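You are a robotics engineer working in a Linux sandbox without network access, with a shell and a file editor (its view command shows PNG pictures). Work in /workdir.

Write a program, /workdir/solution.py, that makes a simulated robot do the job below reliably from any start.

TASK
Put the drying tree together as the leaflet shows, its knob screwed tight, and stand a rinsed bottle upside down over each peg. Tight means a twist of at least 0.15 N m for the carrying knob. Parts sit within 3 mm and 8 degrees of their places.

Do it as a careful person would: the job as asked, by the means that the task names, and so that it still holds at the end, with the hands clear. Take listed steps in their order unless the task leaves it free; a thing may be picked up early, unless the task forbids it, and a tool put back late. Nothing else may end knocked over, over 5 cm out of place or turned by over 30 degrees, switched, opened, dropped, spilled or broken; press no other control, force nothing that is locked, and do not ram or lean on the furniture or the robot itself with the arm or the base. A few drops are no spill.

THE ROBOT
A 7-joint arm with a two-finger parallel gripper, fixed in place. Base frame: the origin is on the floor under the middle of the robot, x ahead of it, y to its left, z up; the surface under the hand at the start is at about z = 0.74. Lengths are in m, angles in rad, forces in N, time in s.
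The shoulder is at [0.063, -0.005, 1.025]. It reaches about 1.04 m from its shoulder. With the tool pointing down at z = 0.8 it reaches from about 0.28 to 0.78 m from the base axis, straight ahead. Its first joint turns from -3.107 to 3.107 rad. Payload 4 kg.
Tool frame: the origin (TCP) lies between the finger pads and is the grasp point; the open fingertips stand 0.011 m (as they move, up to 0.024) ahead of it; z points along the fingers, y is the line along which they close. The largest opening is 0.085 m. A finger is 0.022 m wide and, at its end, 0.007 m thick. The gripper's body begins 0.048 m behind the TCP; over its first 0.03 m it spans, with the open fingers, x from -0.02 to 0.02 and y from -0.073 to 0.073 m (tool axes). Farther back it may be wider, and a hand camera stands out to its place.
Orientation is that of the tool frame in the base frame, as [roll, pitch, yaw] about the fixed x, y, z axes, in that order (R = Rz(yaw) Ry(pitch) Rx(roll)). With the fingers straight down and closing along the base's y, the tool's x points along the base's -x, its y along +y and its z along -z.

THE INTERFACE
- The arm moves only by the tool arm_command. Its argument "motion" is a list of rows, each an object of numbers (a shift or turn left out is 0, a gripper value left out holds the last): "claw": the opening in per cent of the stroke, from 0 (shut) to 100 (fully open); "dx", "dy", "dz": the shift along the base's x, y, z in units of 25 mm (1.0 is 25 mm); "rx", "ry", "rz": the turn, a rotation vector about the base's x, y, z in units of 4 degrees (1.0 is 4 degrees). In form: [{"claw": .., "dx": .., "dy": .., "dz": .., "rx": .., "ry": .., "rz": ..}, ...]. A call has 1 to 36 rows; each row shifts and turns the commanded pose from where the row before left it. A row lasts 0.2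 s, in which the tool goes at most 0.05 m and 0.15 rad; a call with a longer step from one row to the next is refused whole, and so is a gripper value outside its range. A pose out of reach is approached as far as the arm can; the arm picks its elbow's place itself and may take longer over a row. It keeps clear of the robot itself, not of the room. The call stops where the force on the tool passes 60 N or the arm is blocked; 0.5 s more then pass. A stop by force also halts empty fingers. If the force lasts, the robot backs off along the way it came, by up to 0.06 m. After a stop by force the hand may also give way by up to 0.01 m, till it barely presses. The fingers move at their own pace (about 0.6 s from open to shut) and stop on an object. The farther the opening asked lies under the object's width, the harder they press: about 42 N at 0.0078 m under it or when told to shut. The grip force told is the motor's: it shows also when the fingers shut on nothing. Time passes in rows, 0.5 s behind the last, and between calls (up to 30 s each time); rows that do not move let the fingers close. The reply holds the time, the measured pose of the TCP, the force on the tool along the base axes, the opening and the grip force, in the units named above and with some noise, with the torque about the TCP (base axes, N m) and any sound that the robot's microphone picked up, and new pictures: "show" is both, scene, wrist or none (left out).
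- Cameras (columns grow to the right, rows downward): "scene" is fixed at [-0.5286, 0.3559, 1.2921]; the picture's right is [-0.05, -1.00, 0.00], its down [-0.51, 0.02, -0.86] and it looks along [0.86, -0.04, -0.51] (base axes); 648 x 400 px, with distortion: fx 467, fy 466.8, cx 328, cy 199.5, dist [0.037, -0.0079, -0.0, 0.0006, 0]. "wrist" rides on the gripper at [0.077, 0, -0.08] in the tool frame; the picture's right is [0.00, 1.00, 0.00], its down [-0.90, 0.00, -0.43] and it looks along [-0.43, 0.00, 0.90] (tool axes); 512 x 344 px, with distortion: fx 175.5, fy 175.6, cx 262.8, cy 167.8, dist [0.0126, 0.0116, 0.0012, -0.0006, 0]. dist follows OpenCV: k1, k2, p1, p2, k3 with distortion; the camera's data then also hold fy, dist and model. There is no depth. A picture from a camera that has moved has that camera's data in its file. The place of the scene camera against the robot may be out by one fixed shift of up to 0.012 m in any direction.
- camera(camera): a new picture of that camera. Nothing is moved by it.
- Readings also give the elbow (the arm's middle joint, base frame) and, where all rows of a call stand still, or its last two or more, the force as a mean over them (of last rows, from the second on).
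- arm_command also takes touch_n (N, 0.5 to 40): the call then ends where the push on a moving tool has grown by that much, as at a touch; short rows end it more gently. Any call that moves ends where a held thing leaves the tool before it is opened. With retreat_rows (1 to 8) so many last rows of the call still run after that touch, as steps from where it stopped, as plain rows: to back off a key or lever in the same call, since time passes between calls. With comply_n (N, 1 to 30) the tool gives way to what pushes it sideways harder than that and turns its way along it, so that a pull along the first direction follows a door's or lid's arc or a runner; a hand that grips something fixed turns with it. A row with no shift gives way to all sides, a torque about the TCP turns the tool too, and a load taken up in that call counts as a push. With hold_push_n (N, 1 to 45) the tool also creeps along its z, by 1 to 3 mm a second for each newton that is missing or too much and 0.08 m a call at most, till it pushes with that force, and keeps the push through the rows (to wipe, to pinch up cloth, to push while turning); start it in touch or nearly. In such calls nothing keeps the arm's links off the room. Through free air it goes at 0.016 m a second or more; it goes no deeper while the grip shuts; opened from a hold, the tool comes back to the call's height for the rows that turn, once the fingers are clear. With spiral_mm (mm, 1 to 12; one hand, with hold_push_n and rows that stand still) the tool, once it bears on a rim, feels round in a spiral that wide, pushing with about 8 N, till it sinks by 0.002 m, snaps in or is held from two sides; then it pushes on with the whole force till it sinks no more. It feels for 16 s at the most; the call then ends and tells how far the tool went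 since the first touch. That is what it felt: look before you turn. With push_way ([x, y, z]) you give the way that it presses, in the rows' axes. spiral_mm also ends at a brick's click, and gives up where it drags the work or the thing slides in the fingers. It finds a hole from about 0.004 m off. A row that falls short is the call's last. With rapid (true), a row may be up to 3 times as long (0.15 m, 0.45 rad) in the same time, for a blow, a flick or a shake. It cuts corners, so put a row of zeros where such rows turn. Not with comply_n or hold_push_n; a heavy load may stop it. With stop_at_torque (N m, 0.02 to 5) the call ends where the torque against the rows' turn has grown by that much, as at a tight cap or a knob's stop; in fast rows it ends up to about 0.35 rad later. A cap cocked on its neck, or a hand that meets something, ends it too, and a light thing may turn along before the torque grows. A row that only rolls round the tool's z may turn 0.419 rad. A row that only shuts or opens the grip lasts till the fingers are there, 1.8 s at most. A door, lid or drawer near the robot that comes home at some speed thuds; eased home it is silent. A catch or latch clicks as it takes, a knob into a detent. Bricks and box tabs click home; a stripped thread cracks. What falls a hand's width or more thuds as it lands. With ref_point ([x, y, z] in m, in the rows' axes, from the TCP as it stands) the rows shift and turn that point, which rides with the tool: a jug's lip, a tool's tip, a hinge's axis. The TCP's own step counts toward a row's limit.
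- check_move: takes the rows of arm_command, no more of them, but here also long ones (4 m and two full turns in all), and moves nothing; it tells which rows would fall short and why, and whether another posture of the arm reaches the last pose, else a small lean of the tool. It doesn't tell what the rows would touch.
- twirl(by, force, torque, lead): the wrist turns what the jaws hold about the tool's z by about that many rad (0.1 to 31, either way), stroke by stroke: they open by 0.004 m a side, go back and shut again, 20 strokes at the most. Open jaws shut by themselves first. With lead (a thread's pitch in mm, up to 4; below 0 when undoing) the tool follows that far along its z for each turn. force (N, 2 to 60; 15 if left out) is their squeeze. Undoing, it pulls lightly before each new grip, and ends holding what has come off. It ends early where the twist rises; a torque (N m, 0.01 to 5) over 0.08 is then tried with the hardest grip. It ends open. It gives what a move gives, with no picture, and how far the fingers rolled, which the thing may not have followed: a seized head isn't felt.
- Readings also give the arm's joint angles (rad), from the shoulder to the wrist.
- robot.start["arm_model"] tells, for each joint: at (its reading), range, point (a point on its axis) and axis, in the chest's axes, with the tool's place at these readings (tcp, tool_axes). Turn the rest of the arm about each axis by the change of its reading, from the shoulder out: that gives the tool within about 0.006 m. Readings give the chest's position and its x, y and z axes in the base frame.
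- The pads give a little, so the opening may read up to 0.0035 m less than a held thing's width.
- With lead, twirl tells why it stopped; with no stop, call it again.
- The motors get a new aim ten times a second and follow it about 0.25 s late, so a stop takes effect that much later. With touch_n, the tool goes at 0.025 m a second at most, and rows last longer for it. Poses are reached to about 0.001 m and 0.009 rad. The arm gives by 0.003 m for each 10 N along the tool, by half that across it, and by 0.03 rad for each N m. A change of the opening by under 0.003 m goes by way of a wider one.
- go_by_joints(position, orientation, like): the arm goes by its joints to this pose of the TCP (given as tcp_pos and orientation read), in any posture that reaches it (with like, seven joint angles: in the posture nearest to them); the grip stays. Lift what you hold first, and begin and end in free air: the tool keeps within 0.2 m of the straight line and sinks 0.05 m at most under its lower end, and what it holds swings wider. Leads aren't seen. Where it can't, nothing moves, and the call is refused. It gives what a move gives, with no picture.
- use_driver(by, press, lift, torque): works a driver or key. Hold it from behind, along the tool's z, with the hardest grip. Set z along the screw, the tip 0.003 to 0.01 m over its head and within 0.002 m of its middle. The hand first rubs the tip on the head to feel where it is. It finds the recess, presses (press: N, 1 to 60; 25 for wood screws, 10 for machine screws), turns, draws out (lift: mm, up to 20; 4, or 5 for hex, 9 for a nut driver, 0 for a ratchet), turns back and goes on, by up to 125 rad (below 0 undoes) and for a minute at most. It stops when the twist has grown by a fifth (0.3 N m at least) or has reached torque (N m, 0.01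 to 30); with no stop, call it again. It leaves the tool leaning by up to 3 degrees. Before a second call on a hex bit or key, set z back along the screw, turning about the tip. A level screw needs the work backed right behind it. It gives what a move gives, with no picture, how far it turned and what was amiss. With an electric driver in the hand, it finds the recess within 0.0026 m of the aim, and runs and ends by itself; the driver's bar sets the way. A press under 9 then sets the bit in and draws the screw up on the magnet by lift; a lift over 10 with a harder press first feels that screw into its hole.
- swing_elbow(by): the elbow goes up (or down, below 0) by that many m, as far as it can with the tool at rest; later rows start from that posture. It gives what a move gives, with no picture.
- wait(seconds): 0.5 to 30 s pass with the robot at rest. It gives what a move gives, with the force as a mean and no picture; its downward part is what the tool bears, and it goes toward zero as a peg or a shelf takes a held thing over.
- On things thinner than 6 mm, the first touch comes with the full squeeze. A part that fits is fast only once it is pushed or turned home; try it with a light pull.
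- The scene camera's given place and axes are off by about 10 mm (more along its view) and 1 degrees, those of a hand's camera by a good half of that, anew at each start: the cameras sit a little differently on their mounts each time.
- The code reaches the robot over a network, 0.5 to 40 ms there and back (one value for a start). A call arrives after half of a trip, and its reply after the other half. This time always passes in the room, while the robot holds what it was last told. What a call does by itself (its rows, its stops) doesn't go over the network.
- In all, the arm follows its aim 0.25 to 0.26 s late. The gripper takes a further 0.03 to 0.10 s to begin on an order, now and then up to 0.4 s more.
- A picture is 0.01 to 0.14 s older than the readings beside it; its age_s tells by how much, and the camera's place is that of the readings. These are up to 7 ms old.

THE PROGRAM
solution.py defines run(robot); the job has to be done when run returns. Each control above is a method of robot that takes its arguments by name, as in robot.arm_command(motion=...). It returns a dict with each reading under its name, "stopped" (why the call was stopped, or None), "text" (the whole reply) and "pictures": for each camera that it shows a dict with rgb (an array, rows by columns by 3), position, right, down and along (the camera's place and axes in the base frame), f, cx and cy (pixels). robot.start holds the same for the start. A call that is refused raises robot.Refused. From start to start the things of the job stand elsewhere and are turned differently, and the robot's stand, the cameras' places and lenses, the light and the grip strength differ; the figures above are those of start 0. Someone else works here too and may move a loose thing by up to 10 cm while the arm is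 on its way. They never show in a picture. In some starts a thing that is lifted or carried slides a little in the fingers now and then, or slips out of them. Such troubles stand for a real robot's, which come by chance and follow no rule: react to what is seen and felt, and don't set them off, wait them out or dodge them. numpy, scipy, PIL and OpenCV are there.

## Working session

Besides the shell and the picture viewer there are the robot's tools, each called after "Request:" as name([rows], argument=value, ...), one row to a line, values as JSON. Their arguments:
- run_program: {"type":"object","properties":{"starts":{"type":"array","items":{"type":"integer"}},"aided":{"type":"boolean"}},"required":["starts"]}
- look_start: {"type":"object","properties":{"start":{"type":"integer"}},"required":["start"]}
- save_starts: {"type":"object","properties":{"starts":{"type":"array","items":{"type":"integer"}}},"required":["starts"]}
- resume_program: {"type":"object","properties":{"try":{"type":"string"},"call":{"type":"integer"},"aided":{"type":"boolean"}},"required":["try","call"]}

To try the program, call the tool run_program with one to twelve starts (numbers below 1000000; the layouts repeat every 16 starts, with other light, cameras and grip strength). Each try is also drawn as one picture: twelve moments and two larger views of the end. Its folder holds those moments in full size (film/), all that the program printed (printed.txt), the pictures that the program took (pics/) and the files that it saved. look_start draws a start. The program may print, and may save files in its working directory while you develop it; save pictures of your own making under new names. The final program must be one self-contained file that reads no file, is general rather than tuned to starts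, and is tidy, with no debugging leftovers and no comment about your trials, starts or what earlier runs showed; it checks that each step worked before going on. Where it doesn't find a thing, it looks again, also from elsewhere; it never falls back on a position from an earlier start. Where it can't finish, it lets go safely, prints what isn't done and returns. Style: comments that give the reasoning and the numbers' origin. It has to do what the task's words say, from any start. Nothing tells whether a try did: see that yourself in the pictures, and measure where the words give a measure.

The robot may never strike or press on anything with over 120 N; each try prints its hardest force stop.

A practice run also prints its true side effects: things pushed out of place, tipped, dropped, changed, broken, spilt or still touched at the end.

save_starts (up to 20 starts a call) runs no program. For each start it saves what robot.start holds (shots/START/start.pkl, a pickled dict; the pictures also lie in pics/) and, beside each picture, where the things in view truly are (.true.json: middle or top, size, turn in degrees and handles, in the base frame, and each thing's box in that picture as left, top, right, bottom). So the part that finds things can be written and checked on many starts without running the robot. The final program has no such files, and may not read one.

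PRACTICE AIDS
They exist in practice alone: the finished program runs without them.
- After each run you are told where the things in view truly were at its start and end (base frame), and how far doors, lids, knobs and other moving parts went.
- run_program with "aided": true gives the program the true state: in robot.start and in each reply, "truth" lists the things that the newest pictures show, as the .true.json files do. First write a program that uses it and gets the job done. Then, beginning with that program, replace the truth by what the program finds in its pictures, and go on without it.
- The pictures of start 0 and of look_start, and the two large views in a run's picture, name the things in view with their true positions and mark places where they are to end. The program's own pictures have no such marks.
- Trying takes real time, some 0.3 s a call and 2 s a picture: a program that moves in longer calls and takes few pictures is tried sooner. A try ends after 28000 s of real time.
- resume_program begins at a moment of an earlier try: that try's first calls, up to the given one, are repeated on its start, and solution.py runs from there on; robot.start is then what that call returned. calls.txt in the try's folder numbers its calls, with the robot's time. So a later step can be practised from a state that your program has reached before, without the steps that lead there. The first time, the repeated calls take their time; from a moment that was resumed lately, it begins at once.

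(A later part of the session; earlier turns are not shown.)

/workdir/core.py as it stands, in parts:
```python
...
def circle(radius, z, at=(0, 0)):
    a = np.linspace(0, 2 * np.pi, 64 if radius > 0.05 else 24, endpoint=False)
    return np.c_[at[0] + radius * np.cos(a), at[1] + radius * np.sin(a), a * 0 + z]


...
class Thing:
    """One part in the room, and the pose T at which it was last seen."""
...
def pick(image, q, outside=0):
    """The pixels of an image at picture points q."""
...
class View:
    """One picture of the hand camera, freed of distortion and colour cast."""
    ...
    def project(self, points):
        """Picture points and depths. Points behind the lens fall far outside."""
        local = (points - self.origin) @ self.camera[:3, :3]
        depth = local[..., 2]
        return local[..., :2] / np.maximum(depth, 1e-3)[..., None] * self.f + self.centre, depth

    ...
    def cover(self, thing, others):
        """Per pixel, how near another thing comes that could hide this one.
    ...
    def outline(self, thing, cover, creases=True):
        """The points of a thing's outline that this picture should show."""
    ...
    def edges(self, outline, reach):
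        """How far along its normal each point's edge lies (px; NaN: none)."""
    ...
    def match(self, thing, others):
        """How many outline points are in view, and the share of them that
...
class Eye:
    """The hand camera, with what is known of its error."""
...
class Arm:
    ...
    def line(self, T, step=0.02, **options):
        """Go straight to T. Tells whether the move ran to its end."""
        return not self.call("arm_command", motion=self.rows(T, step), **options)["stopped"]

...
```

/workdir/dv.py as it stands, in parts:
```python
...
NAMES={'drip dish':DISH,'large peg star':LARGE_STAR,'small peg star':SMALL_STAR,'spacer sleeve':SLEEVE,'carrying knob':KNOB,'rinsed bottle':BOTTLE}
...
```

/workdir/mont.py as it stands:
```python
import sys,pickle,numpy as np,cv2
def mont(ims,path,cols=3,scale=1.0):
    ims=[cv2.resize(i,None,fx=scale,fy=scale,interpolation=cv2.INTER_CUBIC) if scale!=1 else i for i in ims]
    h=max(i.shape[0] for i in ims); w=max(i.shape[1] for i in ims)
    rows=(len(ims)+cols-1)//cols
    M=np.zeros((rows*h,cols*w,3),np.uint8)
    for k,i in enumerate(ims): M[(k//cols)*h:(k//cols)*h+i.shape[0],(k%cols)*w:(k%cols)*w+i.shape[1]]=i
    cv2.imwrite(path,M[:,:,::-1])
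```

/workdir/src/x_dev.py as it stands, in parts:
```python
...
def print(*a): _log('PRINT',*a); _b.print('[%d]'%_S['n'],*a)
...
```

```bash
cd /workdir && cat src/x_dev.py build.py dv.py m.py; ls runs runs/009_start0 | head -150; nproc; free -g
```

```text
# ---------------- development only ----------------
import pickle as _pk, time as _tm, builtins as _b, os as _os, traceback as _tb
np.set_printoptions(precision=1,suppress=True,linewidth=200)
_LOG=open('log.txt','w'); _S={'n':0,'t0':_tm.time(),'truth':[],'job':None}
_NAMES={'drip dish':DISH,'large peg star':LARGE_STAR,'small peg star':SMALL_STAR,'spacer sleeve':SLEEVE,'carrying knob':KNOB,'rinsed bottle':BOTTLE}
_MID={'drip dish':.081,'large peg star':.031,'small peg star':.031,'spacer sleeve':.035,'carrying knob':.034,'bottle':.055}
def _log(*a): _b.print(*a,file=_LOG,flush=True)
def print(*a): _log('PRINT',*a); _b.print('[%d]'%_S['n'],*a)
_KEYS={'stopped','text','clock','tcp_pos','orientation','wrist_force','wrist_torque','gripper_width','grasp_force','joint angles','elbow','chest position','chest axes','pictures','truth',"joints allow a turn about the tool's z of",'mean force'}
_call=Arm.call
def _c(self,name,**k):
    T0=self.T
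    try: r=_call(self,name,**k)
    except Trouble as e: _log('   REFUSED',name,e,k.get('like')); raise
    _S['n']+=1
    if 'truth' in r: _S['truth']=r['truth']
    m=k.get('motion',[{}])
    _log('  %d'%_S['n'],'%.0fs'%r['clock'],name[:5],'claw%.0f'%m[0]['claw'] if 'claw' in m[0] else '','pic' if 'show' in k else '','touch' if 'touch_n' in k else '','d',difference(T0,self.T)[:3]*1e3,'z%.1f'%((self.T[2,3]-TABLE)*1e3),'F',r['wrist_force'],'w%.1f'%(r['gripper_width']*1e3),r['stopped'] or '',*[f'{a}:{str(r[a])[:120]}' for a in r if a not in _KEYS])
    return r
Arm.call=_c
def _err(t):
    c=apply(t.T,UP*_MID[t.shape.name]); L=[u for u in _S['truth'] if _NAMES.get(u['name']) is t.shape]
    if not L: return t.shape.name[:6]+' -'
    u=min(L,key=lambda u:norm(c-u['centre']))
    return '%s %s lean %.1f/%s%s'%(t.shape.name[:6],(c-u['centre'])*1e3,lean(t.T)/DEG,u['tilt'],' yaw %.1f'%(wrapped(bearing(t.T[:3,0])-u['yaw']*DEG,np.pi/2)/DEG) if t.shape.turns else '')
def _draw(view,things,name):
    k=2; im=cv2.resize(np.clip(view.rgb,0,255).astype(np.uint8),None,fx=k,fy=k,interpolation=cv2.INTER_CUBIC).copy()
    cs,_=cv2.findContours(cv2.resize(view.open.astype(np.uint8),None,fx=k,fy=k),cv2.RETR_LIST,cv2.CHAIN_APPROX_SIMPLE); cv2.drawContours(im,cs,-1,(255,255,0),1)
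    for t in things:
        l=view.outline(t,view.cover(t,things))
        if not len(l.points): continue
        for q,m in zip(view.project(l.points)[0],view.edges(l,3)):
            cv2.circle(im,tuple(((q+.5)*k*8-4).astype(int)),6,(255,0,255) if abs(m)<1.3 else (255,0,0),-1,cv2.LINE_AA,3)
    cv2.putText(im,name,(40,30),0,.8,(0,255,255),2)
    cv2.imwrite('ov_%s.jpg'%name,im[:,:,::-1])
def _wrap(cls,name,after=None,before=None):
    f=getattr(cls,name,None)
    if f is None: return
    def g(self,*a,**k):
        if before: before(self,*a,**k)
        try: return f(self,*a,**k)
        finally:
            if after:
                try: after(self,*a,**k)
                except Exception: _log(_tb.format_exc())
    setattr(cls,name,g)
def _state(self,view,tag):
    _pk.dump(dict(reply=self.arm.reply,mount=self.eye.mount,gains=self.eye.gains,things=[(t.shape.name,t.T,t.mounted,t is self.world.held) for t in self.things],hold=self.world.hold,room=self.world.room.__dict__),open('st_%03d_%s.pkl'%(_S['n'],tag),'wb'))
def _a_track(self,t,v,*a,**k): _log('  TRACK',_err(t),'%d/%.2f'%v.match(t,self.things)); _draw(v,self.things,'%03d_track'%_S['n'])
def _b_held(self,v): _S['hold']=self.world.hold; _state(self,v,'held')
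def _a_held(self,v):
    t=self.world.held
    if t: _log('  HELD',_err(t),'%d/%.2f'%v.match(t,self.things),'change',difference(_S['hold'],self.world.hold)*[1e3,1e3,1e3,57,57,57])
    _draw(v,self.things,'%03d_held'%_S['n'])
def _a_tree(self,v): _log('  TREE',_err(self.dish),'%d/%.2f'%v.match(self.dish,self.things),*[_err(t) for t in self.things if t.mounted and t.shape.paint=='green']); _draw(v,self.things,'%03d_held'%_S['n'])
_wrap(Job,'track',_a_track); _wrap(Job,'see_held',_a_held,_b_held); _wrap(Job,'see_tree',_a_tree)
_wrap(Job,'survey',lambda s:_log('SURVEY missing',[m.name for m in s.missing()],difference(np.eye(4),s.eye.mount)*1e3))
_wrap(Job,'search',lambda s,*a,**k:_log('SEARCH missing',[m.name for m in s.missing()]))
_wrap(Job,'take',None,lambda s,t,*a:_log('TAKE',t.shape.name,t.middle()*1e3,'real %.0fs'%(_tm.time()-_S['t0'])))
_wrap(Job,'put',None,lambda s,*a:_log('PUT slant %.0f camz %.2f'%(180-lean(s.world.hold)/DEG,s.world.hold[0,2])))
_wrap(Job,'tighten',None,lambda s,*a:_log('TIGHTEN'))
import glob,sys
s=''.join(open(f).read() for f in sorted(glob.glob('/workdir/src/[0-8]*.py')))
s=s.rstrip('\n')+'\n'
open('/workdir/core.py','w').write(s)
if len(sys.argv)>1:
    open('/workdir/solution.py','w').write(s+(open('/workdir/src/'+sys.argv[1]).read() if sys.argv[1]!='final' else ''))
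from core import *
from mont import mont
import pickle,time
np.set_printoptions(precision=2,suppress=True,linewidth=170)
NAMES={'drip dish':DISH,'large peg star':LARGE_STAR,'small peg star':SMALL_STAR,'spacer sleeve':SLEEVE,'carrying knob':KNOB,'rinsed bottle':BOTTLE}
def truth_things(tr):
    out=[]
    for t in tr:
        sh=NAMES.get(t['name'])
        if not sh: continue
        c=np.array(t['centre'])
        if sh is BOTTLE and t['tilt']>45:
            T=pose((c[0],c[1],.7635),UP*(t['yaw']+90)*DEG)@pose(turn=(0,np.pi/2,0))@pose((0,0,-.055))
        else: T=pose((c[0],c[1],t['foot_top_z'][0]),UP*t['yaw']*DEG)
        out.append(Thing(sh,T))
    return out
def draw(view,things,k=2,hand=True):
    im=cv2.resize(np.clip(view.rgb,0,255).astype(np.uint8),None,fx=k,fy=k,interpolation=cv2.INTER_CUBIC).copy()
    if hand:
        cs,_=cv2.findContours(cv2.resize(view.open.astype(np.uint8),None,fx=k,fy=k),cv2.RETR_LIST,cv2.CHAIN_APPROX_SIMPLE); cv2.drawContours(im,cs,-1,(255,255,0),1)
    for t in things:
        l=view.outline(t,view.cover(t,things))
        if not len(l.points): continue
        e=view.edges(l,3)
        for q,m in zip(view.project(l.points)[0],e):
            cv2.circle(im,tuple(((q+.5)*k*8-4).astype(int)),6,(255,0,255) if abs(m)<1.3 else (255,0,0),-1,cv2.LINE_AA,3)
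    return im
import sys,glob,cv2
from mont import mont
d=sys.argv[1]; ims=[]
for n in sys.argv[4:]:
    for f in sorted(glob.glob(f'runs/{d}/ov_{int(n):03d}_*.jpg')): ims.append(cv2.imread(f)[:,:,::-1])
mont(ims,'v/m1.png',int(sys.argv[2]),float(sys.argv[3]))
runs:
002_start0
003_start0
004_start0
005_start0
006_start0
007_start10
007_start12
007_start15
007_start2
007_start4
007_start5
007_start6
007_start7
008_start0
008_start12
008_start13
008_start15
008_start2
008_start5
008_start7
008_start9
009_start0

runs/009_start0:
calls.txt
film
film.png
log.txt
ov_031_track.jpg
ov_038_held.jpg
ov_040_held.jpg
ov_049_track.jpg
ov_052_track.jpg
ov_059_held.jpg
ov_062_held.jpg
ov_064_held.jpg
ov_072_held.jpg
ov_074_held.jpg
ov_083_track.jpg
ov_091_held.jpg
ov_093_held.jpg
ov_104_track.jpg
ov_112_held.jpg
ov_114_held.jpg
ov_121_held.jpg
ov_121_track.jpg
ov_133_track.jpg
ov_142_held.jpg
ov_144_held.jpg
ov_154_track.jpg
ov_162_held.jpg
ov_164_held.jpg
ov_175_track.jpg
ov_185_held.jpg
ov_187_held.jpg
ov_189_held.jpg
ov_193_held.jpg
ov_195_held.jpg
ov_200_held.jpg
ov_202_held.jpg
ov_204_held.jpg
ov_206_held.jpg
ov_208_held.jpg
ov_211_held.jpg
ov_213_held.jpg
ov_215_held.jpg
ov_218_held.jpg
ov_220_held.jpg
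ov_226_held.jpg
ov_228_held.jpg
pics
printed.txt
solution.py
st_038_held.pkl
st_040_held.pkl
st_059_held.pkl
st_062_held.pkl
st_064_held.pkl
st_072_held.pkl
st_074_held.pkl
st_091_held.pkl
st_093_held.pkl
st_112_held.pkl
st_114_held.pkl
st_142_held.pkl
st_144_held.pkl
st_162_held.pkl
st_164_held.pkl
st_185_held.pkl
st_187_held.pkl
st_189_held.pkl
st_193_held.pkl
st_195_held.pkl
st_200_held.pkl
st_202_held.pkl
st_204_held.pkl
st_206_held.pkl
st_208_held.pkl
st_211_held.pkl
st_213_held.pkl
st_215_held.pkl
st_218_held.pkl
st_220_held.pkl
st_226_held.pkl
st_228_held.pkl
2
               total        used        free      shared  buff/cache   available
Mem:               3           0           3           0           0           3
Swap:              0           0           0
```

View /workdir/start0/pics/000_scene.png

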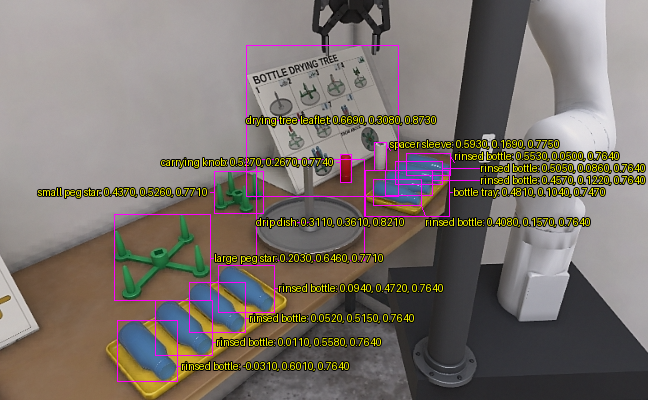

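```bash
cd /workdir && cut -c1-210 runs/009_start0/log.txt | sed -n 1,235p
```

```text
  1 1s arm_c claw100   d [ 0.  -0.1  0. ] z350.5 F [0.5, 0.6, -0.3] w85.1 
  2 2s arm_c  pic  d [0.  0.1 0. ] z350.5 F [0.8, 0.1, 0.3] w85.1 
  3 2s arm_c    d [0. 0. 0.] z350.5 F [0.6, -0.3, -0.8] w85.1 
  4 6s go_by    d [-0.9 -0.5 -0.7] z349.8 F [-0.1, -0.4, -0.1] w85.1 
  5 6s arm_c  pic  d [ 0.1 -0.1  0.1] z349.9 F [-0.4, 0.0, -0.4] w85.1 
  6 12s go_by    d [-0.2  0.2  0.6] z350.5 F [-0.1, -0.4, 0.1] w85.1 
  7 12s arm_c  pic  d [ 0.1  0.1 -0.1] z350.4 F [0.0, -0.6, -0.6] w85.1 
  8 18s go_by    d [-0.2  0.2 -0.5] z349.9 F [0.5, 0.5, 1.3] w85.1 
  9 18s arm_c  pic  d [ 0.1 -0.1  0.2] z350.1 F [-0.7, -0.4, -0.6] w85.1 
  10 21s go_by    d [-104.6   86.4 -150.4] z199.7 F [0.1, 1.0, 0.3] w85.1 
  11 21s arm_c  pic  d [ 0.4 -0.1  0.5] z200.2 F [0.8, -0.2, -0.7] w85.1 
  12 26s go_by    d [-0.6  0.7 -0.2] z200.0 F [0.5, 0.0, -0.2] w85.1 
  13 26s arm_c  pic  d [0.  0.  0.1] z200.1 F [-0.8, 1.1, -0.5] w85.1 
  14 31s go_by    d [-0.1 -0.2 -0.2] z199.9 F [0.0, 0.2, -0.2] w85.1 
  15 31s arm_c  pic  d [-0.1  0.   0. ] z199.9 F [-0.2, 0.1, 0.6] w85.1 
  16 35s go_by    d [-0.1 -0.2 -0.2] z199.7 F [-0.4, 0.6, -0.2] w85.1 
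  17 36s arm_c  pic  d [ 0.   0.1 -0.1] z199.6 F [-0.1, -0.3, 0.0] w85.1 
  18 40s go_by    d [ 170.2 -113.2   80.5] z280.1 F [-0.2, -0.4, 1.0] w85.1 
  19 41s arm_c  pic  d [-0.2  0.3 -0.2] z279.9 F [0.1, 0.7, 0.4] w85.1 
  20 45s go_by    d [-261.9  262.     0.1] z280.0 F [0.6, 0.4, 0.1] w85.1 
  21 46s arm_c  pic  d [ 0.4 -0.2  0. ] z280.0 F [1.7, 0.5, 0.1] w85.1 
  22 49s go_by    d [-138.2  127.3   -0.3] z279.7 F [0.2, 0.6, 0.7] w85.1 
  23 50s arm_c  pic  d [ 0.2 -0.2  0.2] z279.9 F [-0.8, -0.5, 0.5] w85.1 
  24 53s go_by    d [ 357.1 -178.5   -2. ] z277.9 F [-0.1, 0.6, -0.6] w85.1 
  25 56s go_by    d [ 155.  -331.5    2.3] z280.2 F [0.4, 0.3, -0.2] w85.1 
  26 57s arm_c  pic  d [ 0.1  0.5 -0.3] z279.9 F [-0.5, -0.2, -0.4] w85.1 
SEARCH missing []
SURVEY missing [] [-2.2  0.2  2.7 -3.1 -7.  -2.9]
TAKE large peg star [202.5 646.1 771. ] real 61s
  27 77s arm_c claw32   d [0.  0.  0.1] z280.0 F [0.1, -0.1, 0.2] w27.6 
  28 79s go_by    d [-94.4 111.4  68.6] z348.6 F [-1.1, -0.2, -0.4] w27.6 
  29 81s go_by    d [ -78.8  285.7 -134.3] z214.3 F [-0.2, -0.1, -0.8] w27.6 
  30 83s go_by    d [-129.7   97.6  -96.1] z118.2 F [-0.2, 0.0, 0.3] w27.6 
  31 84s arm_c  pic  d [1.  0.2 0. ] z118.2 F [-0.1, -0.3, -0.2] w27.6 
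  TRACK large  [-0.2 -0.2  0.4] lean 0.1/0 yaw -0.1 542/0.96
  32 85s arm_c    d [-0.3 -0.1 -0.6] z117.6 F [1.2, 0.2, -0.9] w27.6 
  33 88s arm_c   touch d [ -0.1  -1.5 -79.8] z37.8 F [0.6, -0.2, -0.5] w27.6 
  34 90s arm_c claw0   d [ 0.6 -0.1  0.8] z38.6 F [0.1, -0.2, 1.5] w14.6 
  35 91s arm_c    d [-0.5  0.2 80.5] z119.1 F [-0.3, 0.0, -1.3] w14.6 
PUT slant 0 camz 0.01
  36 94s go_by    d [  94.6 -276.7  164.7] z283.8 F [-0.2, 0.7, -1.0] w14.6 
  37 96s go_by    d [ 20.4  20.2 -48.5] z235.3 F [0.4, 0.5, 0.0] w14.6 
  38 96s arm_c  pic  d [-0.5  0.4  0. ] z235.3 F [0.6, -0.6, -0.9] w14.6 
  HELD large  [-0.7 -0.9 -0.6] lean 0.4/0 yaw 0.1 622/0.92 change [ 0.2 -0.6  0.7  0.1 -0.2 -0. ]
  TREE drip d [-0.3 -1.  -0. ] lean 0.0/0 yaw -0.0 139/1.00
  39 98s arm_c   touch d [  1.2  -0.4 -23.2] z212.1 F [0.5, -0.5, -0.4] w14.6 
  40 99s arm_c  pic  d [ 0.  -0.1  0. ] z212.1 F [-0.1, -0.7, -0.4] w14.6 
  HELD large  [-0.7 -0.3  0.2] lean 0.0/0 yaw 0.1 621/0.94 change [ 0.1 -0.1  0.1  0.  -0.1  0.1]
  TREE drip d [-0.4 -0.9 -0. ] lean 0.0/0 yaw 0.0 167/1.00
  41 101s arm_c   touch d [ -1.9   0.4 -17.7] z194.4 F [0.7, -0.6, -1.2] w14.6 
  42 102s arm_c   touch d [ 1.  -0.3 -6.4] z188.0 F [0.5, -0.8, 0.2] w14.6 
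  43 103s arm_c   touch d [  0.7   0.3 -13.7] z174.3 F [-0.4, -0.3, 0.2] w14.6 
  44 108s arm_c   touch d [   0.    -0.1 -112.9] z61.4 F [0.2, 0.5, -0.4] w14.6 
  45 109s arm_c claw32   d [0.1 0.  0.2] z61.6 F [-0.5, 0.3, 1.0] w26.6 
  46 111s arm_c    d [  0.4  -0.3 141.5] z203.1 F [-0.7, -0.7, -0.1] w26.6 
TAKE spacer sleeve [594.  169.2 775. ] real 100s
  47 117s arm_c claw47   d [-0.1  0.2 -0.5] z202.6 F [0.4, -0.4, -0.3] w40.0 
  48 119s go_by    d [ 194.7 -190.   -51.6] z151.0 F [-0.5, 0.4, -0.7] w40.0 
  49 120s arm_c  pic  d [ 0.3  0.2 -0.1] z150.9 F [0.2, -0.3, 0.2] w40.0 
  TRACK spacer [-0.2  0.1 -0. ] lean 0.2/0 yaw -33.0 59/1.00
  50 123s arm_c claw47   d [0.  0.  0.1] z151.0 F [-0.7, -0.9, 0.5] w40.0 
  51 124s go_by    d [-1.   0.2 -0.1] z150.9 F [0.5, -2.0, 0.0] w40.0 
  52 124s arm_c  pic  d [0.  0.1 0. ] z150.9 F [0.4, -0.3, 0.4] w40.0 
  TRACK spacer [-0.   0.  -0.1] lean 0.3/0 yaw -0.2 59/1.00
  53 126s arm_c    d [0. 0. 0.] z150.9 F [-0.7, -0.1, -1.0] w40.0 
  54 129s arm_c   touch d [ -0.3   1.9 -79.9] z71.0 F [-0.4, -0.6, 0.1] w40.0 
  55 130s arm_c claw0   d [ 0.1 -0.3  0.3] z71.3 F [-0.2, -0.5, 1.1] w27.8 
  56 132s arm_c    d [ 0.3 -2.4 80.4] z151.7 F [-0.3, -0.6, -0.5] w27.8 
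PUT slant 0 camz -0.00
  57 135s go_by    d [-301.3  167.2  160. ] z311.7 F [-0.4, 0.4, -0.5] w27.8 
  58 136s go_by    d [ 18.3  26.6 -43.8] z267.9 F [-0.6, -0.9, -0.5] w27.8 
  59 136s arm_c  pic  d [ 0.  -0.2  0.6] z268.5 F [0.1, -0.6, -1.0] w27.8 
  HELD spacer [ 0.6 -0.7  0.1] lean 0.2/0 yaw -0.1 68/0.56 change [0. 0. 0. 0. 0. 0.]
PRINT Trying again: the spacer sleeve does not show in the fingers as it should
PUT slant 0 camz -0.00
  60 142s go_by    d [-39.5 -57.   81.1] z349.6 F [-0.3, 0.0, -0.1] w27.8 
  61 143s go_by    d [ 38.1  54.9 -81.3] z268.3 F [-0.3, 0.1, -0.8] w27.8 
  62 144s arm_c  pic  d [-0.1 -0.2  0.4] z268.7 F [0.0, -0.6, -0.9] w27.8 
  HELD spacer [ 0.4 -0.4  3.7] lean 4.1/0 yaw 0.2 70/0.80 change [ 2.5 -1.1 -3.6  0.7  4.1 -0.5]
  TREE drip d [ 0.1 -1.2 -0. ] lean 0.0/0 yaw 0.0 172/1.00 large  [-0.6 -1.2  0. ] lean 0.2/0 yaw 0.1
  63 146s arm_c   touch d [ -1.2  -1.3 -29.2] z239.5 F [0.0, -1.2, 0.7] w27.8 
  64 147s arm_c  pic  d [-0.3  0.3 -0.5] z239.0 F [-0.6, 0.1, -0.6] w27.8 
  HELD spacer [ 0.  -0.2  2.9] lean 0.1/4 yaw 0.0 70/0.79 change [-0.1  0.5  0.4 -0.2 -0.1  0.2]
  TREE drip d [ 0.2 -0.6 -0.1] lean 0.0/0 yaw 0.0 191/1.00 large  [-0.6 -0.7  0.1] lean 0.4/0 yaw 0.1
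  65 149s arm_c   touch d [ -0.3   0.7 -15. ] z224.0 F [0.5, 0.4, 0.0] w27.8 
  66 150s arm_c   touch d [ 1.1  0.2 -6.9] z217.1 F [-0.2, -0.5, -0.8] w27.8 
  67 151s arm_c   touch d [ -1.3  -0.8 -13.2] z203.9 F [-3.1, -0.3, 0.0] w27.8 
  68 152s arm_c   touch d [ -0.1  -0.1 -11.9] z192.0 F [-0.8, 1.3, -3.7] w27.8 stopped in row 5: the force on the tool changed by as much as was asked; the commanded pose now lies on the row's line, as far alon
  69 154s arm_c    d [ 0.8 -0.4 49.7] z241.7 F [-0.5, 0.6, -1.3] w27.8 
PRINT Trying again: the spacer sleeve caught 72 mm over its seat
PUT slant 4 camz -0.07
  70 156s go_by    d [-14.6 -24.3  40.8] z282.5 F [-1.1, 0.4, -1.0] w27.8 
  71 161s go_by    d [ 17.5  30.9 -17.6] z264.9 F [0.4, -0.2, 0.0] w27.8 
  72 162s arm_c  pic  d [ 0.  -0.1 -0.1] z264.8 F [-0.1, 0.4, 0.2] w27.8 
  HELD spacer [0.2 0.5 0.8] lean 3.7/3 yaw 0.1 66/0.62 change [-1.8  0.3  1.9 -0.2 -3.8  0. ]
  TREE drip d [-0.2 -0.9 -0.1] lean 0.0/0 yaw 0.0 179/1.00 large  [-0.7 -1.   0.2] lean 0.3/0 yaw 0.0
  73 164s arm_c   touch d [ -0.1  -3.9 -22. ] z242.8 F [-0.3, 1.3, -0.6] w27.8 
  74 165s arm_c  pic  d [-0.1  0.1  0.2] z243.0 F [-0.5, 0.2, -1.4] w27.8 
  HELD spacer [ 0.1 -0.2  1.4] lean 0.2/0 yaw -0.3 67/0.66 change [ 0.  -0.2  0.4  0.1 -0.   0.1]
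  TREE drip d [-0.3 -0.8 -0.1] lean 0.0/0 yaw 0.0 184/1.00 large  [-0.8 -0.8  0.2] lean 0.2/0 yaw 0.0
  75 167s arm_c   touch d [  0.7  -0.3 -16.7] z226.3 F [-0.1, 0.4, -1.2] w27.8 
  76 168s arm_c   touch d [ 0.2  0.5 -7.1] z219.2 F [-0.3, -0.9, -1.1] w27.8 
  77 169s arm_c   touch d [ -0.3  -0.1 -12.5] z206.7 F [0.4, 0.7, -0.1] w27.8 
  78 173s arm_c   touch d [ -0.2   0.8 -83.2] z123.5 F [0.0, -0.4, 0.9] w27.8 
  79 174s arm_c claw47   d [ 0.   0.  -0.1] z123.4 F [-0.3, 0.5, -0.3] w40.3 
  80 175s arm_c    d [  0.   -0.2 109.3] z232.7 F [0.3, -0.8, -0.2] w40.3 
TAKE small peg star [436.9 525.8 771. ] real 162s
  81 179s arm_c claw32   d [ 0.1 -0.1 -0.5] z232.2 F [-0.3, -0.3, 0.0] w27.1 
  82 182s go_by    d [  87.5  143.1 -114.1] z118.1 F [-1.0, -0.2, -0.1] w27.1 
  83 183s arm_c  pic  d [ 0.  -0.1  0.2] z118.3 F [0.5, 0.5, 0.2] w27.1 
  TRACK small  [ 0.  -0.5  0.7] lean 0.2/0 yaw -0.1 305/0.96
  84 184s arm_c    d [ 1.3 -1.4 -0.3] z118.0 F [-0.2, -0.1, -0.8] w27.1 
  85 188s arm_c   touch d [ -1.2   1.6 -77.6] z40.4 F [0.0, 0.1, 0.7] w27.1 
  86 189s arm_c claw0   d [-0.1 -0.2 -0.4] z40.0 F [0.2, 0.1, 1.0] w14.4 
  87 191s arm_c    d [ 0.3  0.6 77.5] z117.5 F [0.3, 0.2, -0.5] w14.4 
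PUT slant 0 camz 0.00
  88 193s go_by    d [-10.1 -14.5  59.2] z176.7 F [0.0, 0.8, 0.0] w14.4 
  89 195s go_by    d [-124.2 -185.6   98.2] z274.9 F [-0.2, 0.4, -0.8] w14.4 
  90 196s go_by    d [ 16.1  24.2 -38.7] z236.2 F [-0.3, -0.7, -1.4] w14.4 
  91 197s arm_c  pic  d [-0.2 -0.1  0.4] z236.6 F [0.3, -0.4, -0.1] w14.4 
  HELD small  [-0.2  0.1  0.5] lean 0.2/0 yaw 0.3 484/0.89 change [0.2 0.6 0.  0.2 0.1 0.5]
  TREE drip d [ 0.  -1.  -0.1] lean 0.0/0 yaw 0.0 132/1.00 large  [-0.5 -0.8  0.2] lean 0.3/0 yaw 0.0
  92 199s arm_c   touch d [ -0.4  -0.6 -27.2] z209.4 F [0.4, 0.0, -0.3] w14.4 
  93 200s arm_c  pic  d [0.1 0.  0.5] z209.9 F [0.3, 0.2, -0.9] w14.4 
  HELD small  [-0.4  0.2  0.9] lean 0.2/0 yaw 0.3 457/0.89 change [-0.  -0.4 -0.1  0.  -0.1 -0. ]
  TREE drip d [-0.1 -0.8 -0.1] lean 0.0/0 yaw 0.0 151/1.00 large  [-0.6 -0.5  0.3] lean 0.2/0 yaw 0.1
  94 202s arm_c   touch d [  0.3  -0.3 -14.9] z195.0 F [-0.7, -0.3, -0.4] w14.4 
  95 203s arm_c   touch d [-1.2  0.3 -6.2] z188.8 F [0.5, 0.3, -0.6] w14.4 
  96 204s arm_c   touch d [  1.1   0.9 -13.6] z175.2 F [0.1, -0.8, 0.0] w14.4 
  97 206s arm_c   touch d [  0.4  -0.5 -13.6] z161.6 F [0.1, -1.1, -0.2] w14.4 stopped in row 3: the force on the tool changed by as much as was asked; the commanded pose now lies on the row's line, as far alon
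  98 206s arm_c claw32   d [ 0.   0.  -0.1] z161.5 F [0.1, 0.0, -0.8] w26.9 
  99 208s arm_c    d [-0.3  0.1 41. ] z202.5 F [0.6, 0.1, -0.6] w26.9 
TAKE carrying knob [527.4 266.2 774.3] real 195s
  100 210s arm_c claw45   d [ 0.1  0.1 -0.5] z202.0 F [0.1, -0.2, -0.2] w38.0 
  101 213s go_by    d [-28.8 -44.4  74.9] z276.9 F [0.3, -0.3, 0.3] w38.0 
  102 216s go_by    d [259.3 -28.6 -75.9] z201.0 F [-0.4, -0.2, 0.1] w38.0 
  103 216s go_by    d [ 16.9   9.9 -53.2] z147.8 F [-0.1, 0.4, 0.1] w38.0 
  104 217s arm_c  pic  d [-0.2  0.1  0.5] z148.3 F [-0.1, -0.2, 0.6] w38.0 
  TRACK carryi [-1.2 -0.   0.4] lean 0.5/0 55/0.73
  105 218s arm_c    d [-0.8  0.2  1.1] z149.4 F [-0.2, 0.5, 0.2] w38.0 
  106 222s arm_c   touch d [ -2.5   0.8 -81.1] z68.3 F [-0.4, -0.3, -0.1] w38.0 
  107 223s arm_c claw0   d [-0.1 -0.1  0.2] z68.5 F [-0.2, -0.1, 0.5] w25.6 
  108 225s arm_c    d [ 1.6 -0.3 80.3] z148.8 F [0.8, -0.4, 0.4] w25.6 
PUT slant 0 camz 0.00
  109 226s go_by    d [-17.6  -9.2  53.1] z201.9 F [0.2, -0.3, -0.5] w25.6 
  110 228s go_by    d [-236.4   46.5  144.7] z346.6 F [-0.5, -0.6, -0.3] w25.6 
  111 230s go_by    d [ 38.2  55.1 -81.9] z264.7 F [0.3, -0.1, 0.2] w25.6 
  112 230s arm_c  pic  d [-0.2 -0.2  0.8] z265.5 F [-0.1, 0.8, 0.5] w25.6 
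  HELD carryi [-0.4 -0.9  0.7] lean 0.1/1 63/0.71 change [ 0.   0.2 -0.3 -0.1  0.1  0. ]
  TREE drip d [-0.1 -0.7 -0.1] lean 0.0/0 yaw 0.0 158/1.00 large  [-0.6 -0.5  0.4] lean 0.3/0 yaw 0.0 small  [-0.7 -0.7  0.1] lean 0.1/0 yaw -0.1
  113 232s arm_c   touch d [  0.    0.3 -27. ] z238.5 F [-0.2, -0.6, -0.3] w25.6 
  114 233s arm_c  pic  d [ 0.  -0.1 -0.1] z238.4 F [-0.2, 0.4, -0.4] w25.6 
  HELD carryi [-0.4 -0.8 -0.1] lean 0.1/1 62/0.69 change [ 0.1  0.1 -0.3 -0.   0.2  0. ]
  TREE drip d [ 0.  -0.7 -0.1] lean 0.0/0 yaw 0.0 167/1.00 large  [-0.6 -0.5  0.4] lean 0.3/0 yaw 0.1 small  [-0.3 -0.7  0.4] lean 0.2/0 yaw -0.4
  115 235s arm_c   touch d [ -0.1  -0.7 -15.7] z222.7 F [-1.3, 0.2, 0.1] w25.6 stopped in row 3: the force on the tool changed by as much as was asked; the commanded pose now lies on the row's line, as far alon
  116 236s arm_c claw45   d [0.  0.  0.1] z222.8 F [0.2, 1.0, -0.1] w38.3 
  117 237s arm_c    d [-0.1  0.7  8.6] z231.4 F [0.3, 0.1, 0.4] w37.9 
TIGHTEN
  118 239s go_by    d [-15.5 -23.   43.1] z274.5 F [-1.0, 0.0, -0.6] w38.4 
  119 240s go_by    d [-0.1 -1.  30.2] z304.7 F [-0.5, -0.6, 0.5] w38.4 
  120 241s go_by    d [ 17.4  25.4 -42.7] z262.0 F [0.5, 0.2, -0.5] w38.0 
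  121 242s arm_c  pic  d [-0.1 -0.3  0.4] z262.4 F [-0.2, 0.5, 0.4] w38.0 
  TREE drip d [-0.1  0.2 -0. ] lean 0.0/0 yaw 0.0 158/1.00 large  [-0.6  0.3  0.5] lean 0.3/0 yaw 0.0 small  [-0.5 -0.7  0.6] lean 0.2/0 yaw -0.3
  TRACK carryi [-0.5 -0.1 -0.5] lean 0.7/0 72/0.90
  122 244s arm_c   touch d [ -0.9  -0.2 -39.5] z222.9 F [-0.3, -0.2, 0.1] w38.0 
  123 312s twirl    d [ 1.6  0.2 -2.6] z220.3 F [-0.3, 1.1, -0.1] w38.4  fingers rolled:16.232 strokes:6
  124 373s twirl    d [-0.8  0.9 -1.6] z218.7 F [-0.3, 0.1, -0.6] w38.4  fingers rolled:12.566 strokes:5
  125 427s twirl    d [ 0.  -0.9 -1.1] z217.6 F [-0.4, -0.1, -0.1] w38.4 the twist at the wrist rose to the torque asked for fingers rolled:8.762 strokes:5
  126 428s arm_c claw45   d [ 0.   0.  -0.1] z217.5 F [0.3, 0.0, 0.1] w38.4 
  127 429s arm_c    d [ 0.6 -0.1 59.9] z277.4 F [0.2, 0.4, 0.2] w38.4 
TAKE bottle [408.6 156.6 764.4] real 391s
  128 431s arm_c claw61   d [ 0.  -0.2 -0.5] z276.9 F [-0.7, 0.7, 0.2] w52.4 
  129 432s go_by    d [-26.2 -18.1  34.4] z311.3 F [-0.8, -0.6, -0.6] w52.4 
  130 436s go_by    d [ 67.2 -79.  -74.2] z237.1 F [-0.1, 0.3, 0.1] w52.4 
  131 440s go_by    d [ 70.6 -76.4 -59.4] z177.7 F [0.4, -0.5, -0.2] w52.4 
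  132 441s go_by    d [  8.7   8.4 -56.9] z120.8 F [1.2, 0.4, 0.7] w52.4 
  133 442s arm_c  pic  d [-0.1 -0.2  0.3] z121.1 F [-0.9, 0.1, -0.1] w52.4 
  TRACK bottle [ 0.3  0.  -0.4] lean 89.6/90 117/1.00
  134 443s arm_c    d [-0.2 -0.1 -2. ] z119.1 F [0.4, 0.0, 0.0] w52.4 
  135 447s arm_c   touch d [ -0.7   0.3 -78.9] z40.2 F [0.2, 0.0, 0.2] w52.4 
  136 448s arm_c claw0   d [-0.1  0.   0.1] z40.3 F [0.2, 0.3, 0.7] w38.6 
  137 450s arm_c    d [-0.8  2.3 80.7] z121.0 F [1.3, 0.2, 0.1] w38.6 
PUT slant 55 camz 0.82
  138 451s go_by    d [-8.7 -8.6 57.3] z178.3 F [0.3, 1.4, -0.7] w38.6 
  139 456s go_by    d [-92.2  12.4  17.5] z195.8 F [-0.4, -0.2, -1.2] w38.6 
  140 460s go_by    d [-19.9  57.9  76. ] z271.8 F [0.5, 0.0, -0.2] w38.6 
  141 461s go_by    d [ 18.    6.4 -54. ] z217.8 F [-0.3, 1.4, -1.4] w38.6 
  142 462s arm_c  pic  d [ 0.  -0.1  0.3] z218.1 F [-0.6, 0.5, 0.0] w38.6 
  HELD bottle [-0.4 -0.8 -2.5] lean 0.3/179 77/0.77 change [-2.6 -1.   1.1  0.  -0.6  0. ]
  TREE drip d [ 0.1 -1.2 -0. ] lean 0.0/0 yaw 0.0 58/1.00 large  [-0.7 -1.3  0.5] lean 0.3/0 yaw 0.0 small  [ 0.3 -1.1  0.6] lean 0.1/0 yaw -0.3
  143 464s arm_c   touch d [ -1.4   0.4 -22.8] z195.3 F [-0.1, 0.1, -0.1] w38.6 
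  144 465s arm_c  pic  d [ 0.3 -0.1  0.4] z195.7 F [0.7, -0.7, -0.2] w38.6 
  HELD bottle [-0.  -1.5 -3. ] lean 0.7/179 79/0.75 change [-0.5  0.6 -0.5 -0.2 -0.2 -0.3]
  TREE drip d [ 0.  -1.2 -0. ] lean 0.0/0 yaw 0.0 74/1.00 large  [-0.7 -1.4  0.5] lean 0.3/0 yaw 0.0 small  [ 0.3 -1.   0.5] lean 0.1/0 yaw -0.4
  145 466s arm_c   touch d [  0.6   0.3 -16. ] z179.7 F [0.3, 0.1, -0.5] w38.6 
  146 467s arm_c   touch d [ 1.6 -0.2 -6.3] z173.4 F [0.1, 0.7, 0.2] w38.6 
  147 468s arm_c   touch d [ -1.6   0.3 -12.8] z160.6 F [-1.5, 0.2, 0.4] w38.6 
  148 470s arm_c   touch d [  0.7   0.8 -29.6] z131.0 F [-1.2, 1.0, -0.5] w38.1 
  149 471s arm_c claw61   d [-0.1 -0.1 -0.2] z130.8 F [0.4, 0.1, -0.3] w51.9 
  150 472s arm_c    d [ 0.1 -0.7 55.4] z186.2 F [0.3, 0.2, -0.1] w51.9 
TAKE bottle [456.8 121.4 765. ] real 433s
  151 474s arm_c claw61   d [-0.2  0.4 -0.6] z185.6 F [-0.8, 0.2, -0.5] w51.9 
  152 476s go_by    d [ 33.2 -77.4  80.9] z266.5 F [0.0, 0.4, -1.2] w51.9 
  153 483s go_by    d [ 123.   -31.8 -144.8] z121.7 F [-0.9, 0.4, 0.0] w51.9 
  154 484s arm_c  pic  d [0.  0.1 0.1] z121.8 F [-0.4, 0.6, 0.2] w51.9 
  TRACK bottle [-0.3 -0.6 -0.1] lean 89.6/90 117/1.00
  155 485s arm_c    d [ 0.1 -0.4 -1.3] z120.5 F [-0.7, -0.4, 0.4] w51.9 
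  156 489s arm_c   touch d [ -0.3   1.  -81.2] z39.3 F [-0.1, -0.9, 1.1] w51.9 
  157 490s arm_c claw0   d [-0.1  0.   0. ] z39.3 F [0.3, 0.8, -0.2] w40.0 
  158 492s arm_c    d [-1.9 -1.8 81. ] z120.3 F [0.7, -0.4, 0.1] w40.0 
PUT slant 55 camz 0.82
  159 499s go_by    d [-77.7 118.8 144.5] z264.8 F [0.7, 0.6, -1.3] w40.0 
  160 503s go_by    d [-123.5   73.8  153.2] z418.0 F [-0.2, 0.9, -0.3] w40.0 
  161 505s go_by    d [  18.3  104.6 -198.8] z219.2 F [0.1, 0.4, -0.3] w40.0 
  162 506s arm_c  pic  d [-0.2 -0.2  0.5] z219.7 F [0.2, 0.1, -0.3] w40.0 
  HELD bottle [ 3.  -1.  -1.8] lean 4.3/179 69/0.96 change [ 2.8  0.2  6.6 -0.2  4.  -0.3]
  TREE drip d [-0.6 -0.6 -0. ] lean 0.0/0 yaw 0.0 63/1.00 large  [-1.  -0.7  0.5] lean 0.2/0 yaw -0.0 small  [-0.6 -0.   0.5] lean 0.1/0 yaw -0.2
  163 508s arm_c   touch d [  1.4   0.2 -21.1] z198.6 F [1.1, -0.2, 0.3] w40.0 
  164 508s arm_c  pic  d [-0.1  0.   0.2] z198.8 F [0.5, 0.0, 0.9] w40.0 
  HELD bottle [ 2.1 -1.  -2. ] lean 0.4/176 69/0.88 change [ 0.3  0.4  0.3 -0.1  0.4 -0.2]
  TREE drip d [-0.5 -0.6 -0. ] lean 0.0/0 yaw 0.0 77/1.00 large  [-0.9 -0.6  0.5] lean 0.2/0 yaw -0.0 small  [-0.4  0.1  0.5] lean 0.3/0 yaw -0.3
  165 510s arm_c   touch d [ -0.9  -1.2 -18.8] z180.0 F [1.8, 0.3, 1.1] w40.0 
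  166 511s arm_c   touch d [ 0.8  1.7 -5.8] z174.2 F [3.2, -1.7, 2.2] w40.0 
  167 512s arm_c   touch d [ -1.    0.  -13.1] z161.1 F [2.0, -1.1, 2.3] w40.0 
  168 514s arm_c   touch d [ -0.8  -0.7 -27.9] z133.2 F [2.1, 0.0, -0.5] w40.0 
  169 515s arm_c claw61   d [-1.4  0.7  0. ] z133.2 F [0.0, -0.9, -0.5] w51.5 
  170 516s arm_c    d [ 0.9 -0.1 54.7] z187.9 F [-0.6, -0.5, -0.5] w51.5 
TAKE bottle [504.3  85.2 761.9] real 477s
  171 518s arm_c claw61   d [-0.2  0.2  0.7] z188.6 F [0.0, -0.7, -0.3] w51.5 
  172 520s go_by    d [ -3.1 -47.2 119.6] z308.2 F [0.6, 0.6, 0.1] w51.5 
  173 525s go_by    d [ 147.6 -114.1  -96.2] z212.0 F [0.1, 0.3, -0.5] w51.5 
  174 529s go_by    d [  85.8 -168.8  -95.1] z116.9 F [0.0, 0.4, -0.5] w51.5 
  175 530s arm_c  pic  d [ 0.1  0.2 -0.1] z116.8 F [0.7, 0.6, 0.1] w51.5 
  TRACK bottle [-0.4 -0.7 -0.8] lean 90.3/90 117/0.98
  176 531s arm_c    d [ 1.5 -0.4  1.3] z118.1 F [0.3, 0.3, 0.7] w51.5 
```

```bash
cd /workdir && cat mont.py && cat > h1.py <<'E'
from dv import *
import glob,sys
def load(f):
    s=pickle.load(open(f,'rb'))
    eye=Eye(s['reply']['pictures']['wrist']['rgb']); eye.gains=s['gains']; eye.mount=s['mount']; eye.calibrated=True
    v=View(s['reply'],eye)
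    sh={x.name:x for x in NAMES.values()}
    things=[];held=None
    for n,T,m,h in s['things']:
        t=Thing(sh[n],T); t.mounted=m; things.append(t)
        if h: held=t
    return s,eye,v,things,held
if __name__=='__main__':
    ims=[]
    for n in sys.argv[2:]:
        s,eye,v,things,held=load(glob.glob(f'runs/{sys.argv[1]}/st_{int(n):03d}_*.pkl')[0])
        im=cv2.resize(np.clip(v.rgb,0,255).astype(np.uint8)[110:290,183:343],None,fx=3,fy=3,interpolation=cv2.INTER_CUBIC)
        ims.append(im)
    mont(ims,'v/m1.png',3,1)
E
python3 h1.py 009_start0 59 64 74 112 142 162
```

```text
import sys,pickle,numpy as np,cv2
def mont(ims,path,cols=3,scale=1.0):
    ims=[cv2.resize(i,None,fx=scale,fy=scale,interpolation=cv2.INTER_CUBIC) if scale!=1 else i for i in ims]
    h=max(i.shape[0] for i in ims); w=max(i.shape[1] for i in ims)
    rows=(len(ims)+cols-1)//cols
    M=np.zeros((rows*h,cols*w,3),np.uint8)
    for k,i in enumerate(ims): M[(k//cols)*h:(k//cols)*h+i.shape[0],(k%cols)*w:(k%cols)*w+i.shape[1]]=i
    cv2.imwrite(path,M[:,:,::-1])
```

View /workdir/v/m1.png

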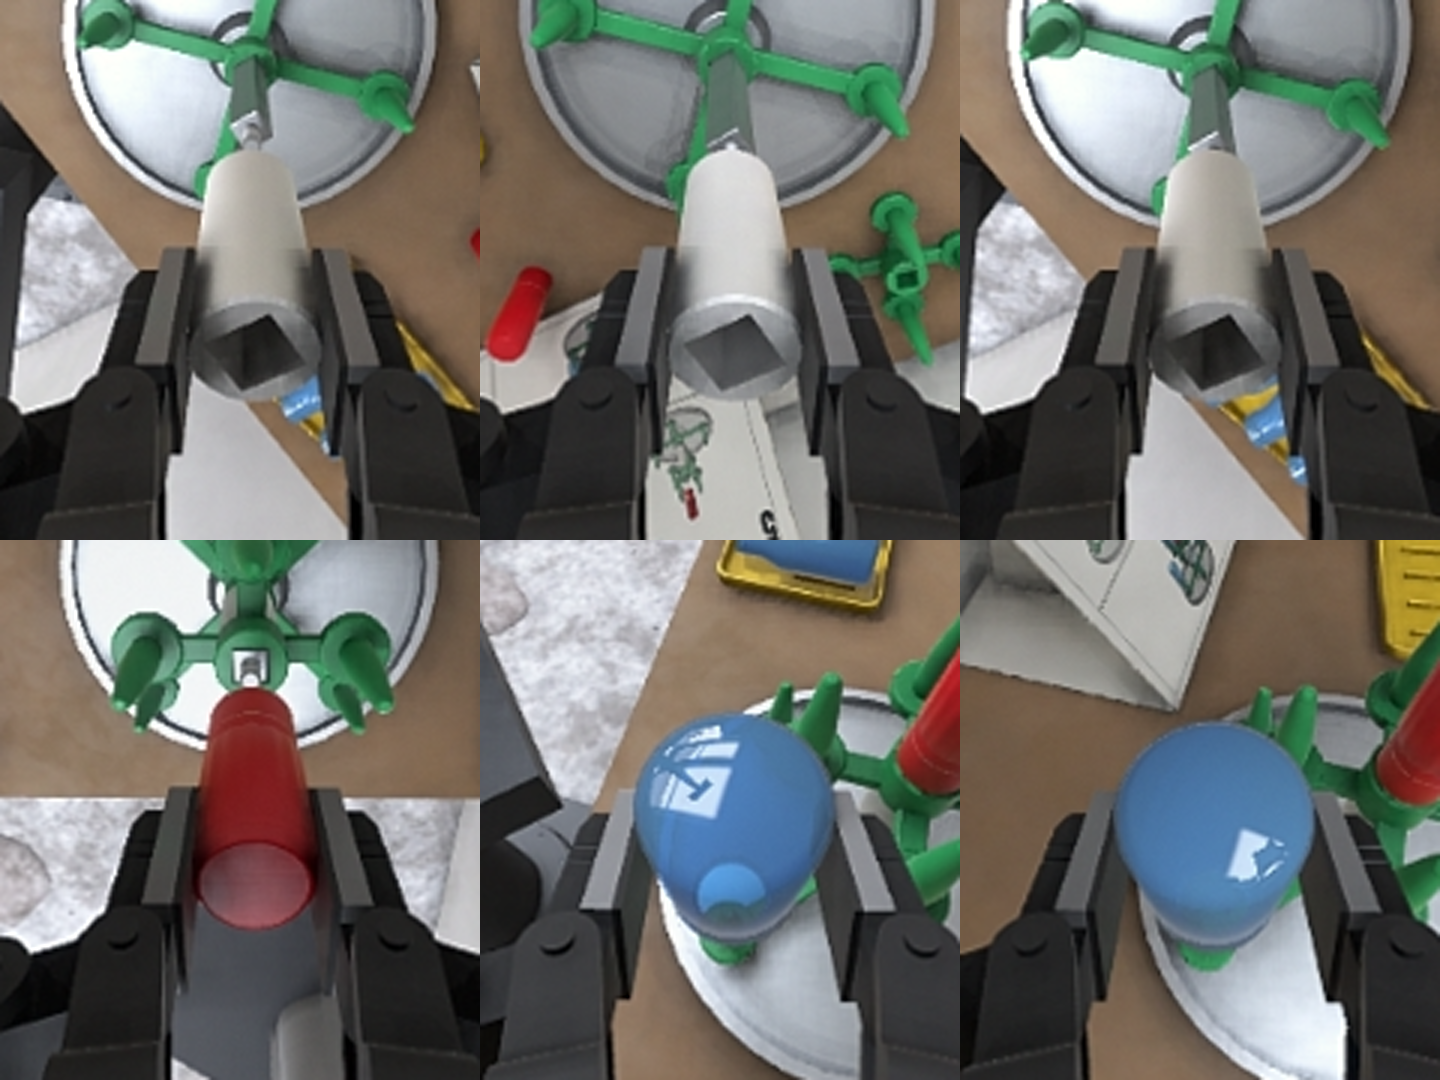

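```bash
cd /workdir && cat > h2.py <<'E'
from h1 import *
def ov(v,things,held,k=4,box=(110,290,183,343)):
    im=cv2.resize(np.clip(v.rgb,0,255).astype(np.uint8),None,fx=k,fy=k,interpolation=cv2.INTER_CUBIC).copy()
    l=v.outline(held,v.cover(held,things))
    e=v.edges(l,3); at=v.project(l.points)[0]; mask=v.masks[held.shape.paint]
    p=pick(mask, at - 1.5 * l.normals) | pick(mask, at - 3 * l.normals)
    for q,m,n,pp in zip(at,e,l.normals,p):
        c=(255,0,255) if abs(m)<1.3 else (255,0,0)
        if not pp: c=(0,255,255) if abs(m)<1.3 else (255,255,0)
        cv2.circle(im,tuple(((q+.5)*k*8-4).astype(int)),10,c,-1,cv2.LINE_AA,3)
        if not np.isnan(m): cv2.line(im,tuple(((q+.5)*k*8-4).astype(int)),tuple(((q+n*m+.5)*k*8-4).astype(int)),c,1,cv2.LINE_AA,3)
    return im[box[0]*k:box[1]*k,box[2]*k:box[3]*k]
if __name__=='__main__':
    ims=[]
    for a in sys.argv[2:]:
        n,n0=(a.split(':')*2)[:2]
        s,eye,v,things,held=load(glob.glob(f'runs/{sys.argv[1]}/st_{int(n):03d}_*.pkl')[0])
        s0=pickle.load(open(glob.glob(f'runs/{sys.argv[1]}/st_{int(n0):03d}_*.pkl')[0],'rb'))
        held.T=v.tool@s0['hold']
        print(n,v.match(held,things))
        ims.append(ov(v,things,held,4,(130,265,200,325)))
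    mont(ims,'v/m1.png',3,1)
E
python3 h2.py 009_start0 59 62:59 112 142 162 185
```

```text
59 (68, 0.5588235294117647)
62 (66, 0.6212121212121212)
112 (62, 0.6935483870967742)
142 (80, 0.475)
162 (77, 0.6623376623376623)
185 (66, 0.22727272727272727)
```

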